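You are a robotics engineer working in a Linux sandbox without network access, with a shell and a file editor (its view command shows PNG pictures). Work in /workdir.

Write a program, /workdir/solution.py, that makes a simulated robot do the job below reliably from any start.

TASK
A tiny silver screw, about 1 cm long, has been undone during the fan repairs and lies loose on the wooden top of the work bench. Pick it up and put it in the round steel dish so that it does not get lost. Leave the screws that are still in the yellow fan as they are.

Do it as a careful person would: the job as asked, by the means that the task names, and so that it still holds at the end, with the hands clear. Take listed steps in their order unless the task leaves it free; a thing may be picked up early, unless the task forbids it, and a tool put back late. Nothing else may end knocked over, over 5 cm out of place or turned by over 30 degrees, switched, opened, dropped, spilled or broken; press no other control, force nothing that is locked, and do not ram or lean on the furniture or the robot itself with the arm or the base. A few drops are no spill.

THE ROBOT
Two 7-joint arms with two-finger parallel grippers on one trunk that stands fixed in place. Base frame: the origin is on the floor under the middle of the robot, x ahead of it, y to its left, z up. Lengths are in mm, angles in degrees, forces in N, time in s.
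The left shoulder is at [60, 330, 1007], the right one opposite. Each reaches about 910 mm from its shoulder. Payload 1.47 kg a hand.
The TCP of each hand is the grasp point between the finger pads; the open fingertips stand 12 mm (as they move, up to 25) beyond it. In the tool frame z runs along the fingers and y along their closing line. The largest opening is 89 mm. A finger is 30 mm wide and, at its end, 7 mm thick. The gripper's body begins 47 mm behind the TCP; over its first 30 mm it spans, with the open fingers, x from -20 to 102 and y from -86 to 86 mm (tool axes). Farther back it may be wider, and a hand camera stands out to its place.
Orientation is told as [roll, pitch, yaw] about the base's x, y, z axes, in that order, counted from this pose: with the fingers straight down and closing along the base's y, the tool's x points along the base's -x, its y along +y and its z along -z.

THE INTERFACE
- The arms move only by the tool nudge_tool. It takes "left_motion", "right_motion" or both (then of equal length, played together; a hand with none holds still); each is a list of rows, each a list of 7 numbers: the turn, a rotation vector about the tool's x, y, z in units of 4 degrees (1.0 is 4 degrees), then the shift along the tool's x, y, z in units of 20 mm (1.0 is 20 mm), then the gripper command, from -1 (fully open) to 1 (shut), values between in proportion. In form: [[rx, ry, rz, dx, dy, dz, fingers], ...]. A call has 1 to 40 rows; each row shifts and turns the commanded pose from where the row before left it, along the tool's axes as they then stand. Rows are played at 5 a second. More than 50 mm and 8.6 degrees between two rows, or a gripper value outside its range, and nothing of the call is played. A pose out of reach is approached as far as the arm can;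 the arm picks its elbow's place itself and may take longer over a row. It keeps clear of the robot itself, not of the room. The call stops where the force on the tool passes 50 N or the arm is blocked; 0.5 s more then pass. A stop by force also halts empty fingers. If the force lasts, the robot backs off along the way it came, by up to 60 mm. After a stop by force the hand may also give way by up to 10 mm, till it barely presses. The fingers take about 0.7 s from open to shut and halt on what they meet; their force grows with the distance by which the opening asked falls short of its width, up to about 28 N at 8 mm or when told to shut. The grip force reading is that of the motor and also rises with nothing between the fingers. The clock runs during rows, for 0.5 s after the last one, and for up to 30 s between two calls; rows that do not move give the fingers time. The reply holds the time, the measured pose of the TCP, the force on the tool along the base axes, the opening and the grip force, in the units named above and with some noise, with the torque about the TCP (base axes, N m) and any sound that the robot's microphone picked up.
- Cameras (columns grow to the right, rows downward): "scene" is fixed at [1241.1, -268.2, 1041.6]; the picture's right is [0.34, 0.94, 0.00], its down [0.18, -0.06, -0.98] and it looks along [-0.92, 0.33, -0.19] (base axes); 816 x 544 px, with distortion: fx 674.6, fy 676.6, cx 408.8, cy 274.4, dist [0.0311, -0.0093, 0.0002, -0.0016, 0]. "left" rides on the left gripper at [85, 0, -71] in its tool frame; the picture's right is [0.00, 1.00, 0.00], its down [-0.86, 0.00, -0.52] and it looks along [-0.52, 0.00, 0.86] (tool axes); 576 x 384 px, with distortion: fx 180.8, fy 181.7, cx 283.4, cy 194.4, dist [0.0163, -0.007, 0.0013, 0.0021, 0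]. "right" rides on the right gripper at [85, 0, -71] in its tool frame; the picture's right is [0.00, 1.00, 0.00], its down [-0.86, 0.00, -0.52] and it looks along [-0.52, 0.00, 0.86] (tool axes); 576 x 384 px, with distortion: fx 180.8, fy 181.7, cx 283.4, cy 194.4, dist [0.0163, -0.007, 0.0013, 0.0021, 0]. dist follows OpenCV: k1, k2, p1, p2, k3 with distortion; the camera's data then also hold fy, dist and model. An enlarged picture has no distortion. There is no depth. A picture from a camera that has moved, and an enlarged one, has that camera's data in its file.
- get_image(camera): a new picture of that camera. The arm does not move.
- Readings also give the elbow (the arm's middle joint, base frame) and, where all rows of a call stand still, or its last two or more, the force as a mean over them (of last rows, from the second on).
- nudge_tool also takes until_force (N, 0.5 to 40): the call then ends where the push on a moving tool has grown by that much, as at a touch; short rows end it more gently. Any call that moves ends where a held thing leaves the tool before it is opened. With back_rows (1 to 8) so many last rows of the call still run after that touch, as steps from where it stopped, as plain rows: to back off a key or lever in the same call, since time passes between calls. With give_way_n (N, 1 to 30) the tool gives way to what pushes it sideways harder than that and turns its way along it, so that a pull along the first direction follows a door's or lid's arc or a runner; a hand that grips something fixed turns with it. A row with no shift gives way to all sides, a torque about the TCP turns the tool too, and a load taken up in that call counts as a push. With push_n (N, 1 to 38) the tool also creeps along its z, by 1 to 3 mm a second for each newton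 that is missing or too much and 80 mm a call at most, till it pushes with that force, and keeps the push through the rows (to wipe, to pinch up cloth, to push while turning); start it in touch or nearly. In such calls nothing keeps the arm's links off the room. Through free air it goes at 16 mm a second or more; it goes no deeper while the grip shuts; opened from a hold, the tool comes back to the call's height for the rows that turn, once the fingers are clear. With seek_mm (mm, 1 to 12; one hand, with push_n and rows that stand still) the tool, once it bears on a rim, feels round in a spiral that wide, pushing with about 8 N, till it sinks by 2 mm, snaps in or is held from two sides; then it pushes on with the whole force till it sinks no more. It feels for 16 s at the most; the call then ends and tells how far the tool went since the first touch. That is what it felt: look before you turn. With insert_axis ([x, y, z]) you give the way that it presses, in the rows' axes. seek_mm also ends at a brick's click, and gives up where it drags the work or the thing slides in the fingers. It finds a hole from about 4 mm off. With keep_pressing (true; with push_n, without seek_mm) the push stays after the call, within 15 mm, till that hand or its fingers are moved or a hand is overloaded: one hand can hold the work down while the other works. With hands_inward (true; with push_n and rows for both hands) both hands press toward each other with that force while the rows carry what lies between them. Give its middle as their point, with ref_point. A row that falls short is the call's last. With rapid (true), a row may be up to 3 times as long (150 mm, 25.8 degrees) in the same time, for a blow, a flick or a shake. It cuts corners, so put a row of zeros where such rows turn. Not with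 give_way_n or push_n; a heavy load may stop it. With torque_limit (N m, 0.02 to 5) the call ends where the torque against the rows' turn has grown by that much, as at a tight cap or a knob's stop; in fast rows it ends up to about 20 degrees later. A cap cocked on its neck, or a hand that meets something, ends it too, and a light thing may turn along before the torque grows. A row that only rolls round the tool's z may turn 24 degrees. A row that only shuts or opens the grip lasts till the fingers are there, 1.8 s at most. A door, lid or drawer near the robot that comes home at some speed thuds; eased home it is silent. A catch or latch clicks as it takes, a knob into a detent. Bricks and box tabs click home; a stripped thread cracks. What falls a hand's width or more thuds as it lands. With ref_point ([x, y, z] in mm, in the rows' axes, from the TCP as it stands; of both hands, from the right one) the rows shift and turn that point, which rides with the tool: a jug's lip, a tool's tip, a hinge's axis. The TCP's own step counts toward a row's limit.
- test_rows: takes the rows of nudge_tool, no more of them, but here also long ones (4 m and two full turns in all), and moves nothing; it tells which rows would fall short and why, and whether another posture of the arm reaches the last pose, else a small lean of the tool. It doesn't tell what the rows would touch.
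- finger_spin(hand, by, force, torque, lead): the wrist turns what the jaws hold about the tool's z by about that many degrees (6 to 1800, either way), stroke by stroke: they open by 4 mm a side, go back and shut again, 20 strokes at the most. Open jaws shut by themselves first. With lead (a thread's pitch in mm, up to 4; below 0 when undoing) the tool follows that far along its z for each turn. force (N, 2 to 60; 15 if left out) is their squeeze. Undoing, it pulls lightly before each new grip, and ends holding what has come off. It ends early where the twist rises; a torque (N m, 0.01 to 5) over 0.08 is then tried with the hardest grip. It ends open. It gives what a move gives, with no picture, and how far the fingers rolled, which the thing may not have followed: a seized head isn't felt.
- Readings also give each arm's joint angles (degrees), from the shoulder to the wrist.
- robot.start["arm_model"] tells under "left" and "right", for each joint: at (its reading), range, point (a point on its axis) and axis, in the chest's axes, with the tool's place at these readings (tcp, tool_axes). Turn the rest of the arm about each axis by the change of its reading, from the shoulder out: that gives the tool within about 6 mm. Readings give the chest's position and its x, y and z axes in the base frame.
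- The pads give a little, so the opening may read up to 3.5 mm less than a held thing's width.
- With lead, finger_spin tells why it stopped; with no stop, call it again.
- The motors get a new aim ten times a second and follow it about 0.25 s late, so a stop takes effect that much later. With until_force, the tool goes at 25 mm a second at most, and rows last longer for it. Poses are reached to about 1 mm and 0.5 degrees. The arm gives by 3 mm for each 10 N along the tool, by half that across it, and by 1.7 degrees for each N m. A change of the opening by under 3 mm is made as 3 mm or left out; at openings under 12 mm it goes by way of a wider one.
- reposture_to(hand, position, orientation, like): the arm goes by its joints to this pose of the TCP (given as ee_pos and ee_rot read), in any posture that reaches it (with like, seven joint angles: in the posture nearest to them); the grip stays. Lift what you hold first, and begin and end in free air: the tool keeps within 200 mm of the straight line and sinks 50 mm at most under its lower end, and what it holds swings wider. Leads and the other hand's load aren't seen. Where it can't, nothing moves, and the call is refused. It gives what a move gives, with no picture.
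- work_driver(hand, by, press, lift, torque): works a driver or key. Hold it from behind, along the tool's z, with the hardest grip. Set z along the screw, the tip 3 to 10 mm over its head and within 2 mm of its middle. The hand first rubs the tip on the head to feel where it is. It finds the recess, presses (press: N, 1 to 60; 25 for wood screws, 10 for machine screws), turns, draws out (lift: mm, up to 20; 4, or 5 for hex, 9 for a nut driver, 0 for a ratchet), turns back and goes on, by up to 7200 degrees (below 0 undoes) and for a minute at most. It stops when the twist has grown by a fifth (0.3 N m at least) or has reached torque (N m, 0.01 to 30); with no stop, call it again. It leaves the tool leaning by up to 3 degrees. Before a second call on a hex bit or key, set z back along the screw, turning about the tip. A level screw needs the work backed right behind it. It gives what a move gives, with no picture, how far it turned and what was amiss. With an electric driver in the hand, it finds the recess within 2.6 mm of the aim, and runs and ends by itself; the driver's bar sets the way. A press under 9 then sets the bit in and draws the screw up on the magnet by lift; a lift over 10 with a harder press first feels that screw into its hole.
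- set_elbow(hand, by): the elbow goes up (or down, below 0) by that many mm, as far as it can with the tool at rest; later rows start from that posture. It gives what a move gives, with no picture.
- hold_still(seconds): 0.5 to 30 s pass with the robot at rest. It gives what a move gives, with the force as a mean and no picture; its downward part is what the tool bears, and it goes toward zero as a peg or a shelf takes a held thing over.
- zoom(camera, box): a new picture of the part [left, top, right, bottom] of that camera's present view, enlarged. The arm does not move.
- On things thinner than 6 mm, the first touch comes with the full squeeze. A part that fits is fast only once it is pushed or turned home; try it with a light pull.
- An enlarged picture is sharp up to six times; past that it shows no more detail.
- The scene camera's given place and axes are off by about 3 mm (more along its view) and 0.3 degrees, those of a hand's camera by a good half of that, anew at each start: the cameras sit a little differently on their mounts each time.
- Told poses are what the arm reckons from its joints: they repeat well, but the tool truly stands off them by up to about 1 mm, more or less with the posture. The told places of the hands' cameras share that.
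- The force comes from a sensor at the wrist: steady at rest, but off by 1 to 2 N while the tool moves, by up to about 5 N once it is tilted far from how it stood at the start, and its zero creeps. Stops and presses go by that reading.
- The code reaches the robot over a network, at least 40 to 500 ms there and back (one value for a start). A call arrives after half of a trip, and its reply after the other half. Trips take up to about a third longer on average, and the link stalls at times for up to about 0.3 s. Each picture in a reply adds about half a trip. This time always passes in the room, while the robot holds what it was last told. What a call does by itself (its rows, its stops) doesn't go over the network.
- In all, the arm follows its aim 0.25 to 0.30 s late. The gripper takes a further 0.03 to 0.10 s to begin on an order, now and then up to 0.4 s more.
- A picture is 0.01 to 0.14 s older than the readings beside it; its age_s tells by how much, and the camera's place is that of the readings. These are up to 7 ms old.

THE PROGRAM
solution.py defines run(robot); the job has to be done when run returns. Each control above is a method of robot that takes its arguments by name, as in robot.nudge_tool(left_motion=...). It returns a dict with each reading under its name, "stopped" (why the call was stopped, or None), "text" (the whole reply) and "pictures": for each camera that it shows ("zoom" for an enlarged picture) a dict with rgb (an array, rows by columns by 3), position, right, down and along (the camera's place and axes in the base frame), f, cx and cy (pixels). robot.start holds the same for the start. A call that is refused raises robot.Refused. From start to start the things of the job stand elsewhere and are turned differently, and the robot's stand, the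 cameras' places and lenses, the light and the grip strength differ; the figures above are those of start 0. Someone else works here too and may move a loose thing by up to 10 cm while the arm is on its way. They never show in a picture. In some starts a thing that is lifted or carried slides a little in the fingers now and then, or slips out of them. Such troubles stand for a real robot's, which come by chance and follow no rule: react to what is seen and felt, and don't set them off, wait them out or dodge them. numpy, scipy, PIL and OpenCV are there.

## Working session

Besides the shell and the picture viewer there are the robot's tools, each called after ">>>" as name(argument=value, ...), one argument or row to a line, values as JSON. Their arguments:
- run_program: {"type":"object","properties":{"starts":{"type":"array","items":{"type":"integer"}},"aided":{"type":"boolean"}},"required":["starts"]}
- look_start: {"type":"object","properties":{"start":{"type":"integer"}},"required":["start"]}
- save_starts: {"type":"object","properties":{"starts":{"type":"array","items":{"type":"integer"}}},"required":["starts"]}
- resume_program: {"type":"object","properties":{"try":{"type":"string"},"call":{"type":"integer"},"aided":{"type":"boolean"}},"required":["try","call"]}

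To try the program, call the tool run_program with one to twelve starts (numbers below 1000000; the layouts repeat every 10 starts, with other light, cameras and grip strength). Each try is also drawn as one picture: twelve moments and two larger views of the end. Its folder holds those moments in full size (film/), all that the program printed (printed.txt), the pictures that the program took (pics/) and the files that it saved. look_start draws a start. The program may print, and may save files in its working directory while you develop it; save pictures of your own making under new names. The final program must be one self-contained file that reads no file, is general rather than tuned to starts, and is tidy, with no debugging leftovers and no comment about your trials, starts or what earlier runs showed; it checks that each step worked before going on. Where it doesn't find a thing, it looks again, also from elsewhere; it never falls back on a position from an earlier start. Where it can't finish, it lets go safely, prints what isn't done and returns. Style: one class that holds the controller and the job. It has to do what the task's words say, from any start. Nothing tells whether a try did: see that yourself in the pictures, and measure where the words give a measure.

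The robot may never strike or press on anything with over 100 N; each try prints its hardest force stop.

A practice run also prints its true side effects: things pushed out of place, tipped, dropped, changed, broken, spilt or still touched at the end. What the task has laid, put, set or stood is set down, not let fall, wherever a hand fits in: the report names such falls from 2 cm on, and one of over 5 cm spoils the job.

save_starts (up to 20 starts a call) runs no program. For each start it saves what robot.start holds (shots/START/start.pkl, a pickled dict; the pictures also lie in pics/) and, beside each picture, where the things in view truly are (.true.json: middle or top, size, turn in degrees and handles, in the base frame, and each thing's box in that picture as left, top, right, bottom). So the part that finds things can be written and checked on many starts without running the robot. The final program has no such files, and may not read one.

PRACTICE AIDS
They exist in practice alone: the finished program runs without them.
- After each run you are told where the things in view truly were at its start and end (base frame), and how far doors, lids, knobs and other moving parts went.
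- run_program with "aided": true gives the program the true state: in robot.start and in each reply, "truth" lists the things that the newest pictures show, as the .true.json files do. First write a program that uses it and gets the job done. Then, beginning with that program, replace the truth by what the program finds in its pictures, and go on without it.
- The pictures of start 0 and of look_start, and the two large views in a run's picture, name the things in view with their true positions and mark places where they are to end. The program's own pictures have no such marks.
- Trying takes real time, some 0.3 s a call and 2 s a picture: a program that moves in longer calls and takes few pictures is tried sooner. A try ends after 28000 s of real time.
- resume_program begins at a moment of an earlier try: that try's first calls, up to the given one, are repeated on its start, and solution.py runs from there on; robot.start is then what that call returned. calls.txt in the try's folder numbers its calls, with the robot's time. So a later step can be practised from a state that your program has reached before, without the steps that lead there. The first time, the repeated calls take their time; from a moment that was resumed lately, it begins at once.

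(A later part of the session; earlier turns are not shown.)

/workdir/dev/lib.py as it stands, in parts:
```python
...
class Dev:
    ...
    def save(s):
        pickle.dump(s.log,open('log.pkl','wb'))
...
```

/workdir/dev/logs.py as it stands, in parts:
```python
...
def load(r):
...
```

View /tmp/two.png

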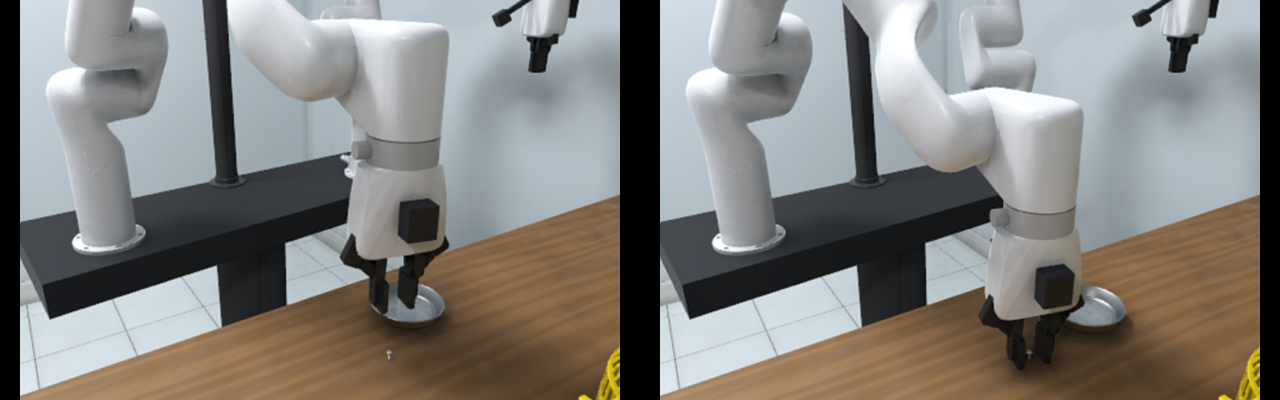

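>>> run_program(
  starts=[31410,42521,53632,64743,75854,86965,97076,108187,119298,130309],
  aided=false,
)

```text
start 31410: the program ran to its end; ended at 59 s after 57 calls; force stops 0; side effects: none; picture: runs/024_start31410/film.png
truly, at the start (base frame, mm): spare fan screw 1 middle [776.0, -65.0, 765.0], turned 127.0 degrees; screw dish middle [668.0, 88.0, 772.0], turned 23.0 degrees
truly, at the end (base frame, mm): spare fan screw 1 middle [670.0, 91.0, 769.0], turned 119.0 degrees; screw dish middle [668.0, 88.0, 772.0], turned 23.0 degrees; desk fan switch middle [976.0, 97.0, 905.0], slid to 0.0 (shut 0.0, open 12.0); tester screwdriver middle [901.0, 266.0, 768.0], turned -3.0 degrees; desk fan motor cage middle [985.0, 74.0, 843.0], turned 7.0 degrees; desk fan impeller middle [984.0, 84.0, 797.0], turned to -0.0 degrees (shut 0.0, open 360.0); desk fan middle [984.0, 84.0, 776.0], turned 7.0 degrees; tool drawer middle [721.0, 350.0, 644.0], slid to 0.0 (shut 0.0, open 320.0); paint brush middle [890.0, 374.0, 768.0], turned 12.0 degrees
truly, parts that move: tool drawer slides from 0 (shut) to 320 (open) mm: 0 at the start, 0 to 0 on the way, 0 at the end; spares drawer slides from 0 (shut) to 320 (open) mm: 0 at the start, 0 to 0 on the way, 0 at the end; desk fan impeller turns from 0 (shut) to 360 (open) degrees: -0 at the start, -0 to -0 on the way, -0 at the end; desk fan switch slides from 0 (shut) to 12 (open) mm: 0 at the start, 0 to 0 on the way, 0 at the end
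The screw is in the dish.

start 42521: the program ran to its end; ended at 108 s after 87 calls; force stops 0; side effects: none; picture: runs/024_start42521/film.png
truly, at the start (base frame, mm): spare fan screw 1 middle [828.0, -109.0, 765.0], turned -3.0 degrees; screw dish middle [659.0, 184.0, 772.0], turned 118.0 degrees
truly, at the end (base frame, mm): spare fan screw 1 middle [676.0, 195.0, 769.0], turned -130.0 degrees; screw dish middle [659.0, 184.0, 772.0], turned 118.0 degrees; tester screwdriver middle [920.0, 218.0, 768.0], turned -4.0 degrees; desk fan screw 1 middle [917.0, 102.0, 792.0], turned 6.0 degrees; tool drawer middle [741.0, 305.0, 644.0], slid to 0.0 (shut 0.0, open 320.0); paint brush middle [911.0, 327.0, 768.0], turned 11.0 degrees; desk fan switch middle [992.0, 47.0, 905.0], slid to 0.0 (shut 0.0, open 12.0); desk fan screw 4 middle [931.0, -49.0, 792.0], turned 6.0 degrees; desk fan motor cage middle [1001.0, 25.0, 843.0], turned 6.0 degrees; desk fan impeller middle [1000.0, 34.0, 797.0], turned to -0.0 degrees (shut 0.0, open 360.0); desk fan middle [1000.0, 34.0, 776.0], turned 6.0 degrees
truly, parts that move: tool drawer slides from 0 (shut) to 320 (open) mm: 0 at the start, 0 to 0 on the way, 0 at the end; spares drawer slides from 0 (shut) to 320 (open) mm: 0 at the start, 0 to 0 on the way, 0 at the end; desk fan impeller turns from 0 (shut) to 360 (open) degrees: -0 at the start, -0 to -0 on the way, -0 at the end; desk fan switch slides from 0 (shut) to 12 (open) mm: 0 at the start, 0 to 0 on the way, 0 at the end
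The screw is in the dish.

start 53632: the program ran to its end; ended at 72 s after 74 calls; force stops 0; side effects: none; picture: runs/024_start53632/film.png
truly, at the start (base frame, mm): screw dish middle [693.0, -88.0, 772.0], turned 139.0 degrees
truly, at the end (base frame, mm): spare fan screw 1 middle [690.0, -88.0, 772.0], turned 46.0 degrees; screw dish middle [693.0, -88.0, 772.0], turned 139.0 degrees; desk fan screw 1 middle [887.0, -11.0, 792.0], turned 0.0 degrees; desk fan screw 4 middle [887.0, -163.0, 792.0], turned 0.0 degrees; desk fan switch middle [957.0, -73.0, 905.0], slid to 0.0 (shut 0.0, open 12.0); desk fan motor cage middle [963.0, -96.0, 843.0], turned 0.0 degrees; desk fan impeller middle [963.0, -86.0, 797.0], turned to -0.0 degrees (shut 0.0, open 360.0); tester screwdriver middle [901.0, 105.0, 768.0], turned -10.0 degrees; desk fan middle [963.0, -86.0, 776.0], turned 0.0 degrees; desk fan screw 3 middle [1039.0, -162.0, 792.0], turned 0.0 degrees; desk fan cord middle [944.0, -365.0, 784.0]; paint brush middle [902.0, 213.0, 768.0], turned 5.0 degrees; tool drawer middle [732.0, 208.0, 644.0], slid to 0.0 (shut 0.0, open 320.0); desk fan plug middle [953.0, -368.0, 767.0], turned 100.0 degrees
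truly, parts that move: tool drawer slides from 0 (shut) to 320 (open) mm: 0 at the start, 0 to 0 on the way, 0 at the end; desk fan switch slides from 0 (shut) to 12 (open) mm: 0 at the start, 0 to 0 on the way, 0 at the end; desk fan impeller turns from 0 (shut) to 360 (open) degrees: -0 at the start, -0 to -0 on the way, -0 at the end
The screw is in the dish.

start 64743: the program ran to its end; ended at 54 s after 57 calls; force stops 0; side effects: none; picture: runs/024_start64743/film.png
truly, at the start (base frame, mm): spare fan screw 1 middle [663.0, 7.0, 765.0], turned 77.0 degrees; screw dish middle [680.0, 280.0, 772.0], turned 173.0 degrees
truly, at the end (base frame, mm): spare fan screw 1 middle [680.0, 277.0, 773.0], turned 119.0 degrees; screw dish middle [680.0, 280.0, 772.0], turned 173.0 degrees; paint brush middle [896.0, 225.0, 768.0], turned 8.0 degrees; dust cloth middle [882.0, 402.0, 761.0], its own corners [[768.0, 492.0, 761.0], [789.0, 297.0, 761.0], [986.0, 316.0, 761.0], [965.0, 511.0, 761.0]], 100% lying open; tester screwdriver middle [899.0, 117.0, 768.0], turned -7.0 degrees; desk fan screw 1 middle [889.0, 1.0, 792.0], turned 3.0 degrees
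truly, parts that move: tool drawer slides from 0 (shut) to 320 (open) mm: 0 at the start, 0 to 0 on the way, 0 at the end; desk fan impeller turns from 0 (shut) to 360 (open) degrees: -0 at the start, -0 to -0 on the way, -0 at the end; desk fan switch slides from 0 (shut) to 12 (open) mm: 0 at the start, 0 to 0 on the way, 0 at the end; spares drawer slides from 0 (shut) to 320 (open) mm: 0 at the start, 0 to 0 on the way, 0 at the end; spray bottle trigger turns from 0 (shut) to 20 (open) degrees: -0 at the start, -0 to -0 on the way, -0 at the end
The screw is in the dish.

start 75854: the program ran to its end; ended at 79 s after 87 calls; force stops 0; side effects: none; picture: runs/024_start75854/film.png
truly, at the start (base frame, mm): spare fan screw 1 middle [705.0, -258.0, 765.0], turned 105.0 degrees; screw dish middle [674.0, 20.0, 772.0], turned 100.0 degrees
truly, at the end (base frame, mm): spare fan screw 1 middle [683.0, 14.0, 769.0], turned 74.0 degrees; screw dish middle [674.0, 20.0, 772.0], turned 100.0 degrees; tester screwdriver middle [875.0, 154.0, 768.0], turned -8.0 degrees; desk fan switch middle [936.0, -22.0, 905.0], slid to 0.0 (shut 0.0, open 12.0); desk fan screw 4 middle [869.0, -114.0, 792.0], turned 2.0 degrees; desk fan motor cage middle [943.0, -45.0, 843.0], turned 2.0 degrees; desk fan impeller middle [943.0, -36.0, 797.0], turned to -0.0 degrees (shut 0.0, open 360.0); desk fan middle [943.0, -36.0, 776.0], turned 2.0 degrees; paint brush middle [873.0, 262.0, 768.0], turned 7.0 degrees; tool drawer middle [702.0, 252.0, 644.0], slid to 0.0 (shut 0.0, open 320.0)
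truly, parts that move: tool drawer slides from 0 (shut) to 320 (open) mm: 0 at the start, 0 to 0 on the way, 0 at the end; spares drawer slides from 0 (shut) to 320 (open) mm: 0 at the start, 0 to 0 on the way, 0 at the end; desk fan impeller turns from 0 (shut) to 360 (open) degrees: -0 at the start, -0 to -0 on the way, -0 at the end; desk fan switch slides from 0 (shut) to 12 (open) mm: 0 at the start, 0 to 0 on the way, 0 at the end
The screw is in the dish.

start 86965: the program ran to its end; ended at 120 s after 77 calls; force stops 0; side effects: none; picture: runs/024_start86965/film.png
truly, at the start (base frame, mm): spare fan screw 1 middle [641.0, -302.0, 765.0], turned -90.0 degrees; screw dish middle [628.0, 169.0, 772.0], turned -79.0 degrees
truly, at the end (base frame, mm): spare fan screw 1 middle [647.0, 172.0, 769.0], turned -37.0 degrees; screw dish middle [628.0, 169.0, 772.0], turned -79.0 degrees; tool drawer middle [775.0, 207.0, 644.0], slid to 0.0 (shut 0.0, open 320.0); tester screwdriver middle [947.0, 109.0, 768.0], turned -8.0 degrees; paint brush middle [945.0, 217.0, 768.0], turned 7.0 degrees; dust cloth middle [933.0, 394.0, 761.0], its own corners [[820.0, 485.0, 761.0], [839.0, 290.0, 761.0], [1036.0, 308.0, 761.0], [1018.0, 503.0, 761.0]], 100% lying open
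truly, parts that move: tool drawer slides from 0 (shut) to 320 (open) mm: 0 at the start, 0 to 0 on the way, 0 at the end; spares drawer slides from 0 (shut) to 320 (open) mm: 0 at the start, 0 to 0 on the way, 0 at the end; desk fan impeller turns from 0 (shut) to 360 (open) degrees: -0 at the start, -0 to -0 on the way, -0 at the end; desk fan switch slides from 0 (shut) to 12 (open) mm: 0 at the start, 0 to 0 on the way, 0 at the end
The screw is in the dish.

start 97076: the program ran to its end; ended at 64 s after 55 calls; force stops 0; side effects: none; picture: runs/024_start97076/film.png
truly, at the start (base frame, mm): spare fan screw 1 middle [528.0, 32.0, 765.0], turned -147.0 degrees; screw dish middle [643.0, 237.0, 772.0], turned 170.0 degrees
truly, at the end (base frame, mm): spare fan screw 1 middle [639.0, 233.0, 773.0], turned -124.0 degrees; screw dish middle [643.0, 237.0, 772.0], turned 170.0 degrees; tester screwdriver middle [893.0, 221.0, 768.0], turned -4.0 degrees; paint brush middle [883.0, 329.0, 768.0], turned 11.0 degrees; desk fan switch middle [968.0, 51.0, 905.0], slid to 0.0 (shut 0.0, open 12.0); dust cloth middle [857.0, 504.0, 761.0], its own corners [[738.0, 587.0, 761.0], [771.0, 393.0, 761.0], [967.0, 426.0, 761.0], [934.0, 619.0, 761.0]], 100% lying open; desk fan motor cage middle [976.0, 28.0, 843.0], turned 6.0 degrees; desk fan impeller middle [975.0, 37.0, 797.0], turned to -0.0 degrees (shut 0.0, open 360.0); desk fan screw 4 middle [908.0, -47.0, 792.0], turned 6.0 degrees; desk fan middle [975.0, 37.0, 776.0], turned 6.0 degrees
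truly, parts that move: tool drawer slides from 0 (shut) to 320 (open) mm: 0 at the start, 0 to 0 on the way, 0 at the end; spares drawer slides from 0 (shut) to 320 (open) mm: 0 at the start, 0 to 0 on the way, 0 at the end; desk fan impeller turns from 0 (shut) to 360 (open) degrees: -0 at the start, -0 to -0 on the way, -0 at the end; desk fan switch slides from 0 (shut) to 12 (open) mm: 0 at the start, 0 to 0 on the way, 0 at the end
The screw is in the dish.

start 108187: the program ran to its end; ended at 97 s after 76 calls; force stops 0; side effects: none; picture: runs/024_start108187/film.png
truly, at the start (base frame, mm): spare fan screw 1 middle [621.0, 71.0, 765.0], turned 72.0 degrees; screw dish middle [663.0, 258.0, 772.0], turned -69.0 degrees
truly, at the end (base frame, mm): spare fan screw 1 middle [665.0, 257.0, 772.0], turned -146.0 degrees; screw dish middle [663.0, 258.0, 772.0], turned -69.0 degrees; paint brush middle [939.0, 222.0, 768.0], turned 6.0 degrees; dust cloth middle [929.0, 399.0, 761.0], its own corners [[817.0, 491.0, 761.0], [834.0, 295.0, 761.0], [1031.0, 311.0, 761.0], [1015.0, 506.0, 761.0]], 100% lying open
truly, parts that move: tool drawer slides from 0 (shut) to 320 (open) mm: 0 at the start, 0 to 0 on the way, 0 at the end; desk fan impeller turns from 0 (shut) to 360 (open) degrees: -0 at the start, -0 to -0 on the way, -0 at the end; desk fan switch slides from 0 (shut) to 12 (open) mm: 0 at the start, 0 to 0 on the way, 0 at the end; spares drawer slides from 0 (shut) to 320 (open) mm: 0 at the start, 0 to 0 on the way, 0 at the end
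The screw is in the dish.

start 119298: the program ran to its end; ended at 85 s after 98 calls; force stops 0; side effects: none; picture: runs/024_start119298/film.png
truly, at the start (base frame, mm): spare fan screw 1 middle [502.0, -177.0, 765.0], turned -37.0 degrees; screw dish middle [656.0, -36.0, 772.0], turned 0.0 degrees
truly, at the end (base frame, mm): spare fan screw 1 middle [655.0, -40.0, 772.0], turned -85.0 degrees; screw dish middle [656.0, -36.0, 772.0], turned 0.0 degrees; desk fan screw 1 middle [876.0, -17.0, 792.0], turned -4.0 degrees; desk fan switch middle [942.0, -84.0, 905.0], slid to 0.0 (shut 0.0, open 12.0); tester screwdriver middle [898.0, 97.0, 768.0], turned -14.0 degrees; desk fan motor cage middle [947.0, -107.0, 843.0], turned -4.0 degrees; desk fan impeller middle [948.0, -98.0, 797.0], turned to -0.0 degrees (shut 0.0, open 360.0); desk fan middle [948.0, -98.0, 776.0], turned -4.0 degrees; tool drawer middle [736.0, 211.0, 644.0], slid to 0.0 (shut 0.0, open 320.0); paint brush middle [907.0, 205.0, 768.0], turned 1.0 degrees; desk fan screw 2 middle [1028.0, -27.0, 792.0], turned -4.0 degrees
truly, parts that move: tool drawer slides from 0 (shut) to 320 (open) mm: 0 at the start, 0 to 0 on the way, 0 at the end; spares drawer slides from 0 (shut) to 320 (open) mm: 0 at the start, 0 to 0 on the way, 0 at the end; desk fan switch slides from 0 (shut) to 12 (open) mm: 0 at the start, 0 to 0 on the way, 0 at the end; desk fan impeller turns from 0 (shut) to 360 (open) degrees: -0 at the start, -0 to -0 on the way, -0 at the end
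The screw slipped out of the fingers; looking for it.
The screw is in the dish.

start 130309: the program ran to its end; ended at 60 s after 56 calls; force stops 0; side effects: none; picture: runs/024_start130309/film.png
truly, at the start (base frame, mm): spare fan screw 1 middle [640.0, -177.0, 765.0], turned -133.0 degrees; screw dish middle [588.0, -93.0, 772.0], turned -112.0 degrees
truly, at the end (base frame, mm): spare fan screw 1 middle [572.0, -141.0, 773.0], turned -113.0 degrees; screw dish middle [574.0, -143.0, 772.0], turned -111.0 degrees; desk fan switch middle [924.0, -102.0, 905.0], slid to 0.0 (shut 0.0, open 12.0); desk fan motor cage middle [927.0, -126.0, 843.0], turned -6.0 degrees; desk fan impeller middle [928.0, -117.0, 797.0], turned to -0.0 degrees (shut 0.0, open 360.0); desk fan middle [928.0, -117.0, 776.0], turned -6.0 degrees; tester screwdriver middle [886.0, 79.0, 768.0], turned -16.0 degrees; desk fan cord middle [881.0, -392.0, 784.0]; desk fan plug middle [890.0, -396.0, 767.0], turned 94.0 degrees
truly, parts that move: tool drawer slides from 0 (shut) to 320 (open) mm: 0 at the start, 0 to 0 on the way, 0 at the end; desk fan switch slides from 0 (shut) to 12 (open) mm: 0 at the start, 0 to 0 on the way, 0 at the end; spares drawer slides from 0 (shut) to 320 (open) mm: 0 at the start, 0 to 0 on the way, 0 at the end; desk fan impeller turns from 0 (shut) to 360 (open) degrees: -0 at the start, -0 to -0 on the way, -0 at the end
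The screw is in the dish.
```

View /workdir/runs/024_start119298/film.png

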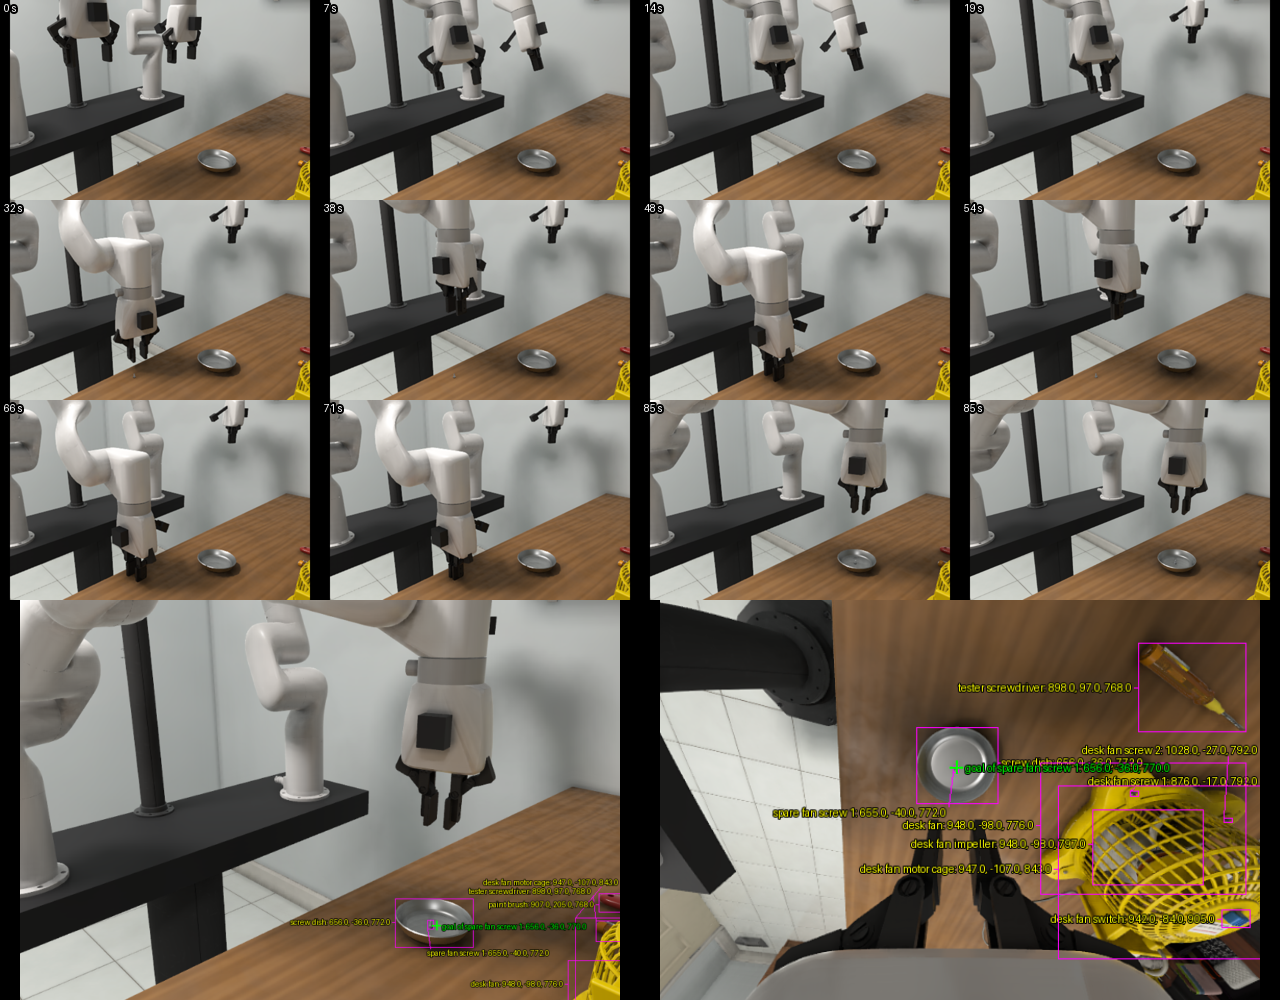

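View /workdir/runs/024_start130309/film.png

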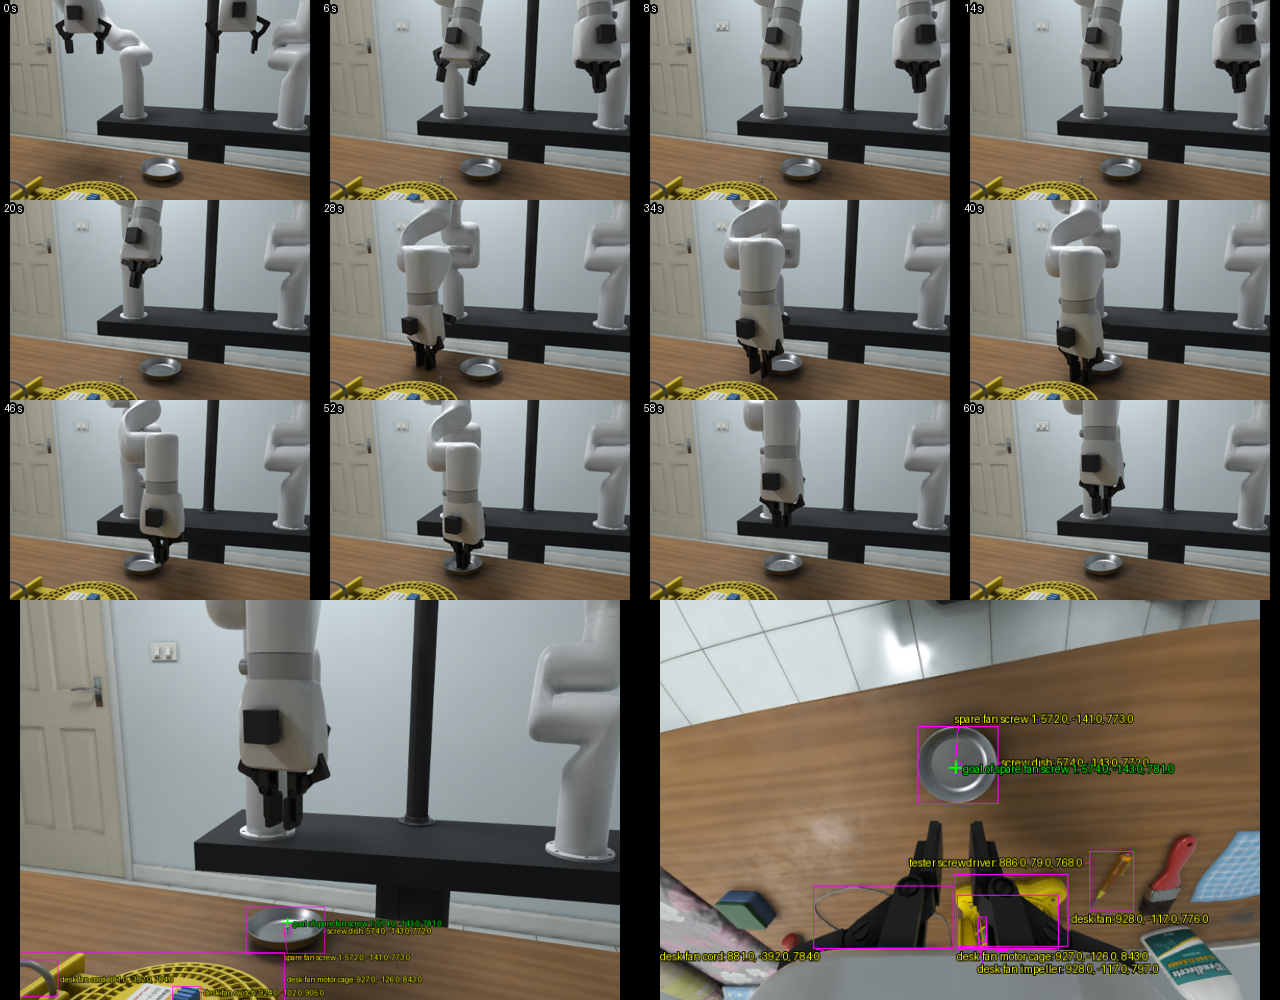

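```bash
cd /workdir/runs && for d in 024_*; do echo -n "$d: "; awk '{print substr($4,1,1)}' $d/calls.txt | tr -d '\n'; echo; done; python3 - <<'E'
import json,glob
for s in (130309,42521,53632,75854,86965,108187,119298):
    print(s)
    last=None
    for f in sorted(glob.glob(f'024_start{s}/pics/*.json')):
        d=json.load(open(f)); p=[round(v) for v in d.get('position',[])]
        if last is None or max(abs(a-b) for a,b in zip(p,last))>2: print('  ',f.split('/')[-1],p)
        last=p
E
```

```text
024_start108187: rnrngggzzzgzzzzzzzgzzzzzzzznnnnngzznznnnznggzzzzzzzzznngzznznnnznnngnngnngzn
024_start119298: rnrngggzzzzzgzzzzzzzzgzzzzzzzznnnnngzznznggzzzzzznngzznznnnznnnnggzzzzzzzzznngzznznnnznnngnngnngzn
024_start130309: rnrngggzzzzgzzzzzzzgzzzzzzzznnnnngzznznnnznnngngnngnngzn
024_start31410: rnrngggzzzzzzgzzzzzzzzgzzzzzzzznnnnngzznznnnznnngnngnngzn
024_start42521: rnrngggzzzzzgzzzzzzzzgzzzzzzzznnnnngzznznggzzzzzzzzznggzzzzzzzzznngzznznnnznnngnngnngzn
024_start53632: rnrngggzzzzzgzzzzzzzgzzzzzzzznnnnngzznznggzzzzzzzzznngzznznnnznnngnngnngzn
024_start64743: rnrngggzzzzzzgzzzzzzzzgzzzzzzzznnnnngzznznnnznnngnngnngzn
024_start75854: rnrngggzzzzzgzzzzzzzzgzzzzzzzznnnnngzznznggzzzzzzzzznngzzngzzngzzngzznznnnznnngnngnngzn
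024_start86965: rnrngggzzzzgzzzzzzzzgzzzzzzzznnnnngzznznggzzzzzzzznngzzngzznznnnznnngnngnngzn
024_start97076: rnrngggzzzzgzzzzzzzzgzzzzzzzznnnnngzznznnnznnngnngnngzn
130309
   000_left.json [298, 78, 1130]
   000_right.json [345, -360, 1127]
   000_scene.json [1179, 33, 1089]
   007_left.json [412, 147, 1025]
   008_right.json [413, -146, 1026]
   009_zoom.json [1179, 33, 1089]
   013_left.json [412, 147, 1025]
   022_right.json [413, -146, 1026]
   038_right.json [561, -149, 928]
   043_zoom.json [562, -146, 878]
   048_zoom.json [563, -146, 859]
   053_right.json [507, -73, 892]
   055_right.json [493, -119, 893]
   059_right.json [492, -118, 868]
   063_right.json [493, -121, 969]
42521
   000_left.json [344, 172, 1120]
   000_right.json [349, -164, 1112]
   000_scene.json [1165, -475, 1059]
   007_left.json [412, 146, 1024]
   008_right.json [413, -147, 1026]
   009_zoom.json [1165, -475, 1059]
   015_left.json [412, 146, 1024]
   025_right.json [413, -147, 1026]
   043_right.json [840, -102, 960]
   047_zoom.json [861, -91, 912]
   050_right.json [807, -109, 1041]
   063_right.json [752, -24, 1047]
   078_right.json [827, -151, 937]
   083_zoom.json [832, -151, 886]
   088_zoom.json [830, -153, 867]
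   093_right.json [701, 212, 925]
   097_right.json [700, 212, 899]
   100_right.json [657, 182, 1001]
53632
   000_left.json [282, 134, 1156]
   000_right.json [261, -184, 1174]
   000_scene.json [1092, -965, 1159]
   007_left.json [412, 146, 1021]
   008_right.json [413, -147, 1023]
   009_zoom.json [1092, -965, 1159]
   014_left.json [412, 146, 1021]
   023_right.json [413, -147, 1023]
   039_right.json [507, 34, 926]
   044_zoom.json [504, 38, 876]
   046_right.json [558, 116, 1005]
   060_right.json [507, 40, 927]
   065_zoom.json [506, 42, 876]
   070_zoom.json [507, 39, 858]
   075_right.json [682, -3, 890]
   079_right.json [680, -3, 864]
   083_right.json [684, -2, 966]
75854
   000_left.json [290, 111, 1144]
   000_right.json [323, -219, 1162]
   000_scene.json [1159, -492, 1074]
   007_left.json [412, 147, 1024]
   008_right.json [413, -146, 1026]
   009_zoom.json [1159, -492, 1074]
   014_left.json [412, 147, 1024]
   024_right.json [413, -146, 1026]
   040_right.json [628, -217, 927]
   045_zoom.json [631, -218, 877]
   047_right.json [717, -174, 1007]
   061_right.json [674, -89, 927]
   066_right.json [657, -86, 927]
   070_right.json [627, -98, 927]
   075_right.json [642, -92, 926]
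   079_zoom.json [641, -92, 877]
   084_zoom.json [642, -91, 858]
   089_right.json [610, 86, 884]
   093_right.json [610, 87, 858]
   096_right.json [602, 89, 961]
86965
   000_left.json [368, 92, 1123]
   000_right.json [430, -324, 1106]
   000_scene.json [1250, -78, 1242]
   007_left.json [412, 147, 1022]
   008_right.json [413, -146, 1023]
   009_zoom.json [1250, -78, 1242]
   014_left.json [412, 147, 1022]
   024_right.json [413, -146, 1023]
   042_right.json [578, -258, 926]
   047_zoom.json [570, -256, 876]
   050_right.json [658, -218, 1007]
   064_right.json [712, -243, 926]
   069_right.json [628, -262, 926]
   074_zoom.json [628, -262, 876]
   079_zoom.json [627, -263, 857]
   085_right.json [528, 159, 870]
   089_right.json [530, 160, 843]
   092_right.json [501, 154, 945]
108187
   000_left.json [330, 335, 1086]
   000_right.json [304, -45, 1131]
   000_scene.json [1269, 223, 1058]
   008_left.json [412, 146, 1025]
   009_right.json [413, -147, 1026]
   010_zoom.json [1269, 223, 1058]
   013_left.json [412, 146, 1025]
   022_right.json [413, -147, 1026]
   040_left.json [536, 54, 925]
   044_zoom.json [536, 56, 875]
   049_zoom.json [537, 57, 856]
   052_left.json [607, -13, 1005]
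   066_left.json [609, -102, 925]
   071_zoom.json [609, -104, 876]
   076_zoom.json [608, -104, 856]
   081_left.json [678, 171, 890]
   085_left.json [677, 170, 865]
   089_left.json [676, 173, 966]
119298
   000_left.json [374, 56, 1089]
   000_right.json [354, -257, 1119]
   000_scene.json [968, -596, 1146]
   007_left.json [412, 147, 1028]
   008_right.json [412, -146, 1029]
   009_zoom.json [968, -596, 1146]
   014_left.json [412, 147, 1028]
   023_right.json [412, -146, 1029]
   040_right.json [420, -152, 926]
   045_zoom.json [421, -152, 877]
   047_right.json [495, -92, 1006]
   058_right.json [536, -134, 927]
   062_zoom.json [539, -134, 878]
   067_zoom.json [538, -135, 858]
   074_right.json [564, -86, 1007]
   087_right.json [538, -129, 927]
   092_zoom.json [540, -130, 876]
   097_zoom.json [540, -130, 858]
   102_right.json [637, 44, 889]
   106_right.json [639, 44, 865]
   109_right.json [638, 50, 967]
```

```bash
cd /workdir/runs && python3 - <<'E'
from PIL import Image, ImageDraw
import glob
sets={42521:47,53632:44,75854:45,86965:47,108187:49,119298:45}
W,H=400,267
o=Image.new('RGB',(W*4,H*3))
for k,(s,n) in enumerate(sets.items()):
    fs=sorted(glob.glob(f'024_start{s}/pics/*_zoom.png'))
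    i=[j for j,f in enumerate(fs) if int(f.split('/')[-1][:3])==n][0]
    for c,f in enumerate(fs[i-1:i+1]):
        m=Image.open(f).convert('RGB').resize((W,H)); ImageDraw.Draw(m).text((4,4),f'{s} {f.split("/")[-1]}',fill=(255,255,0))
        o.paste(m,((k%2*2+c)*W,k//2*H))
o.save('/tmp/aborts.png')
E
```

```text
(no output)
```

View /tmp/aborts.png

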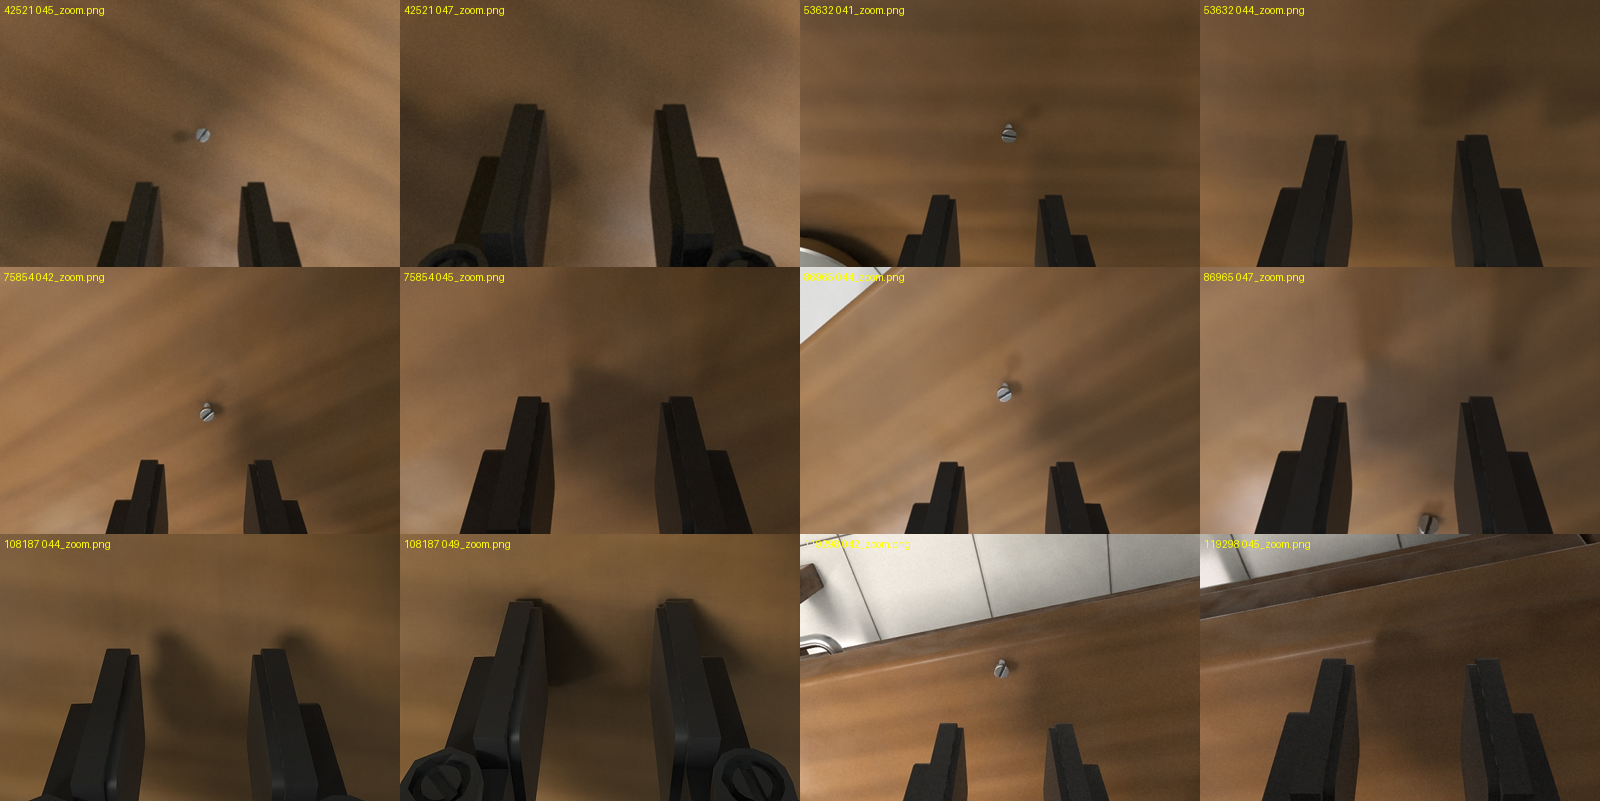

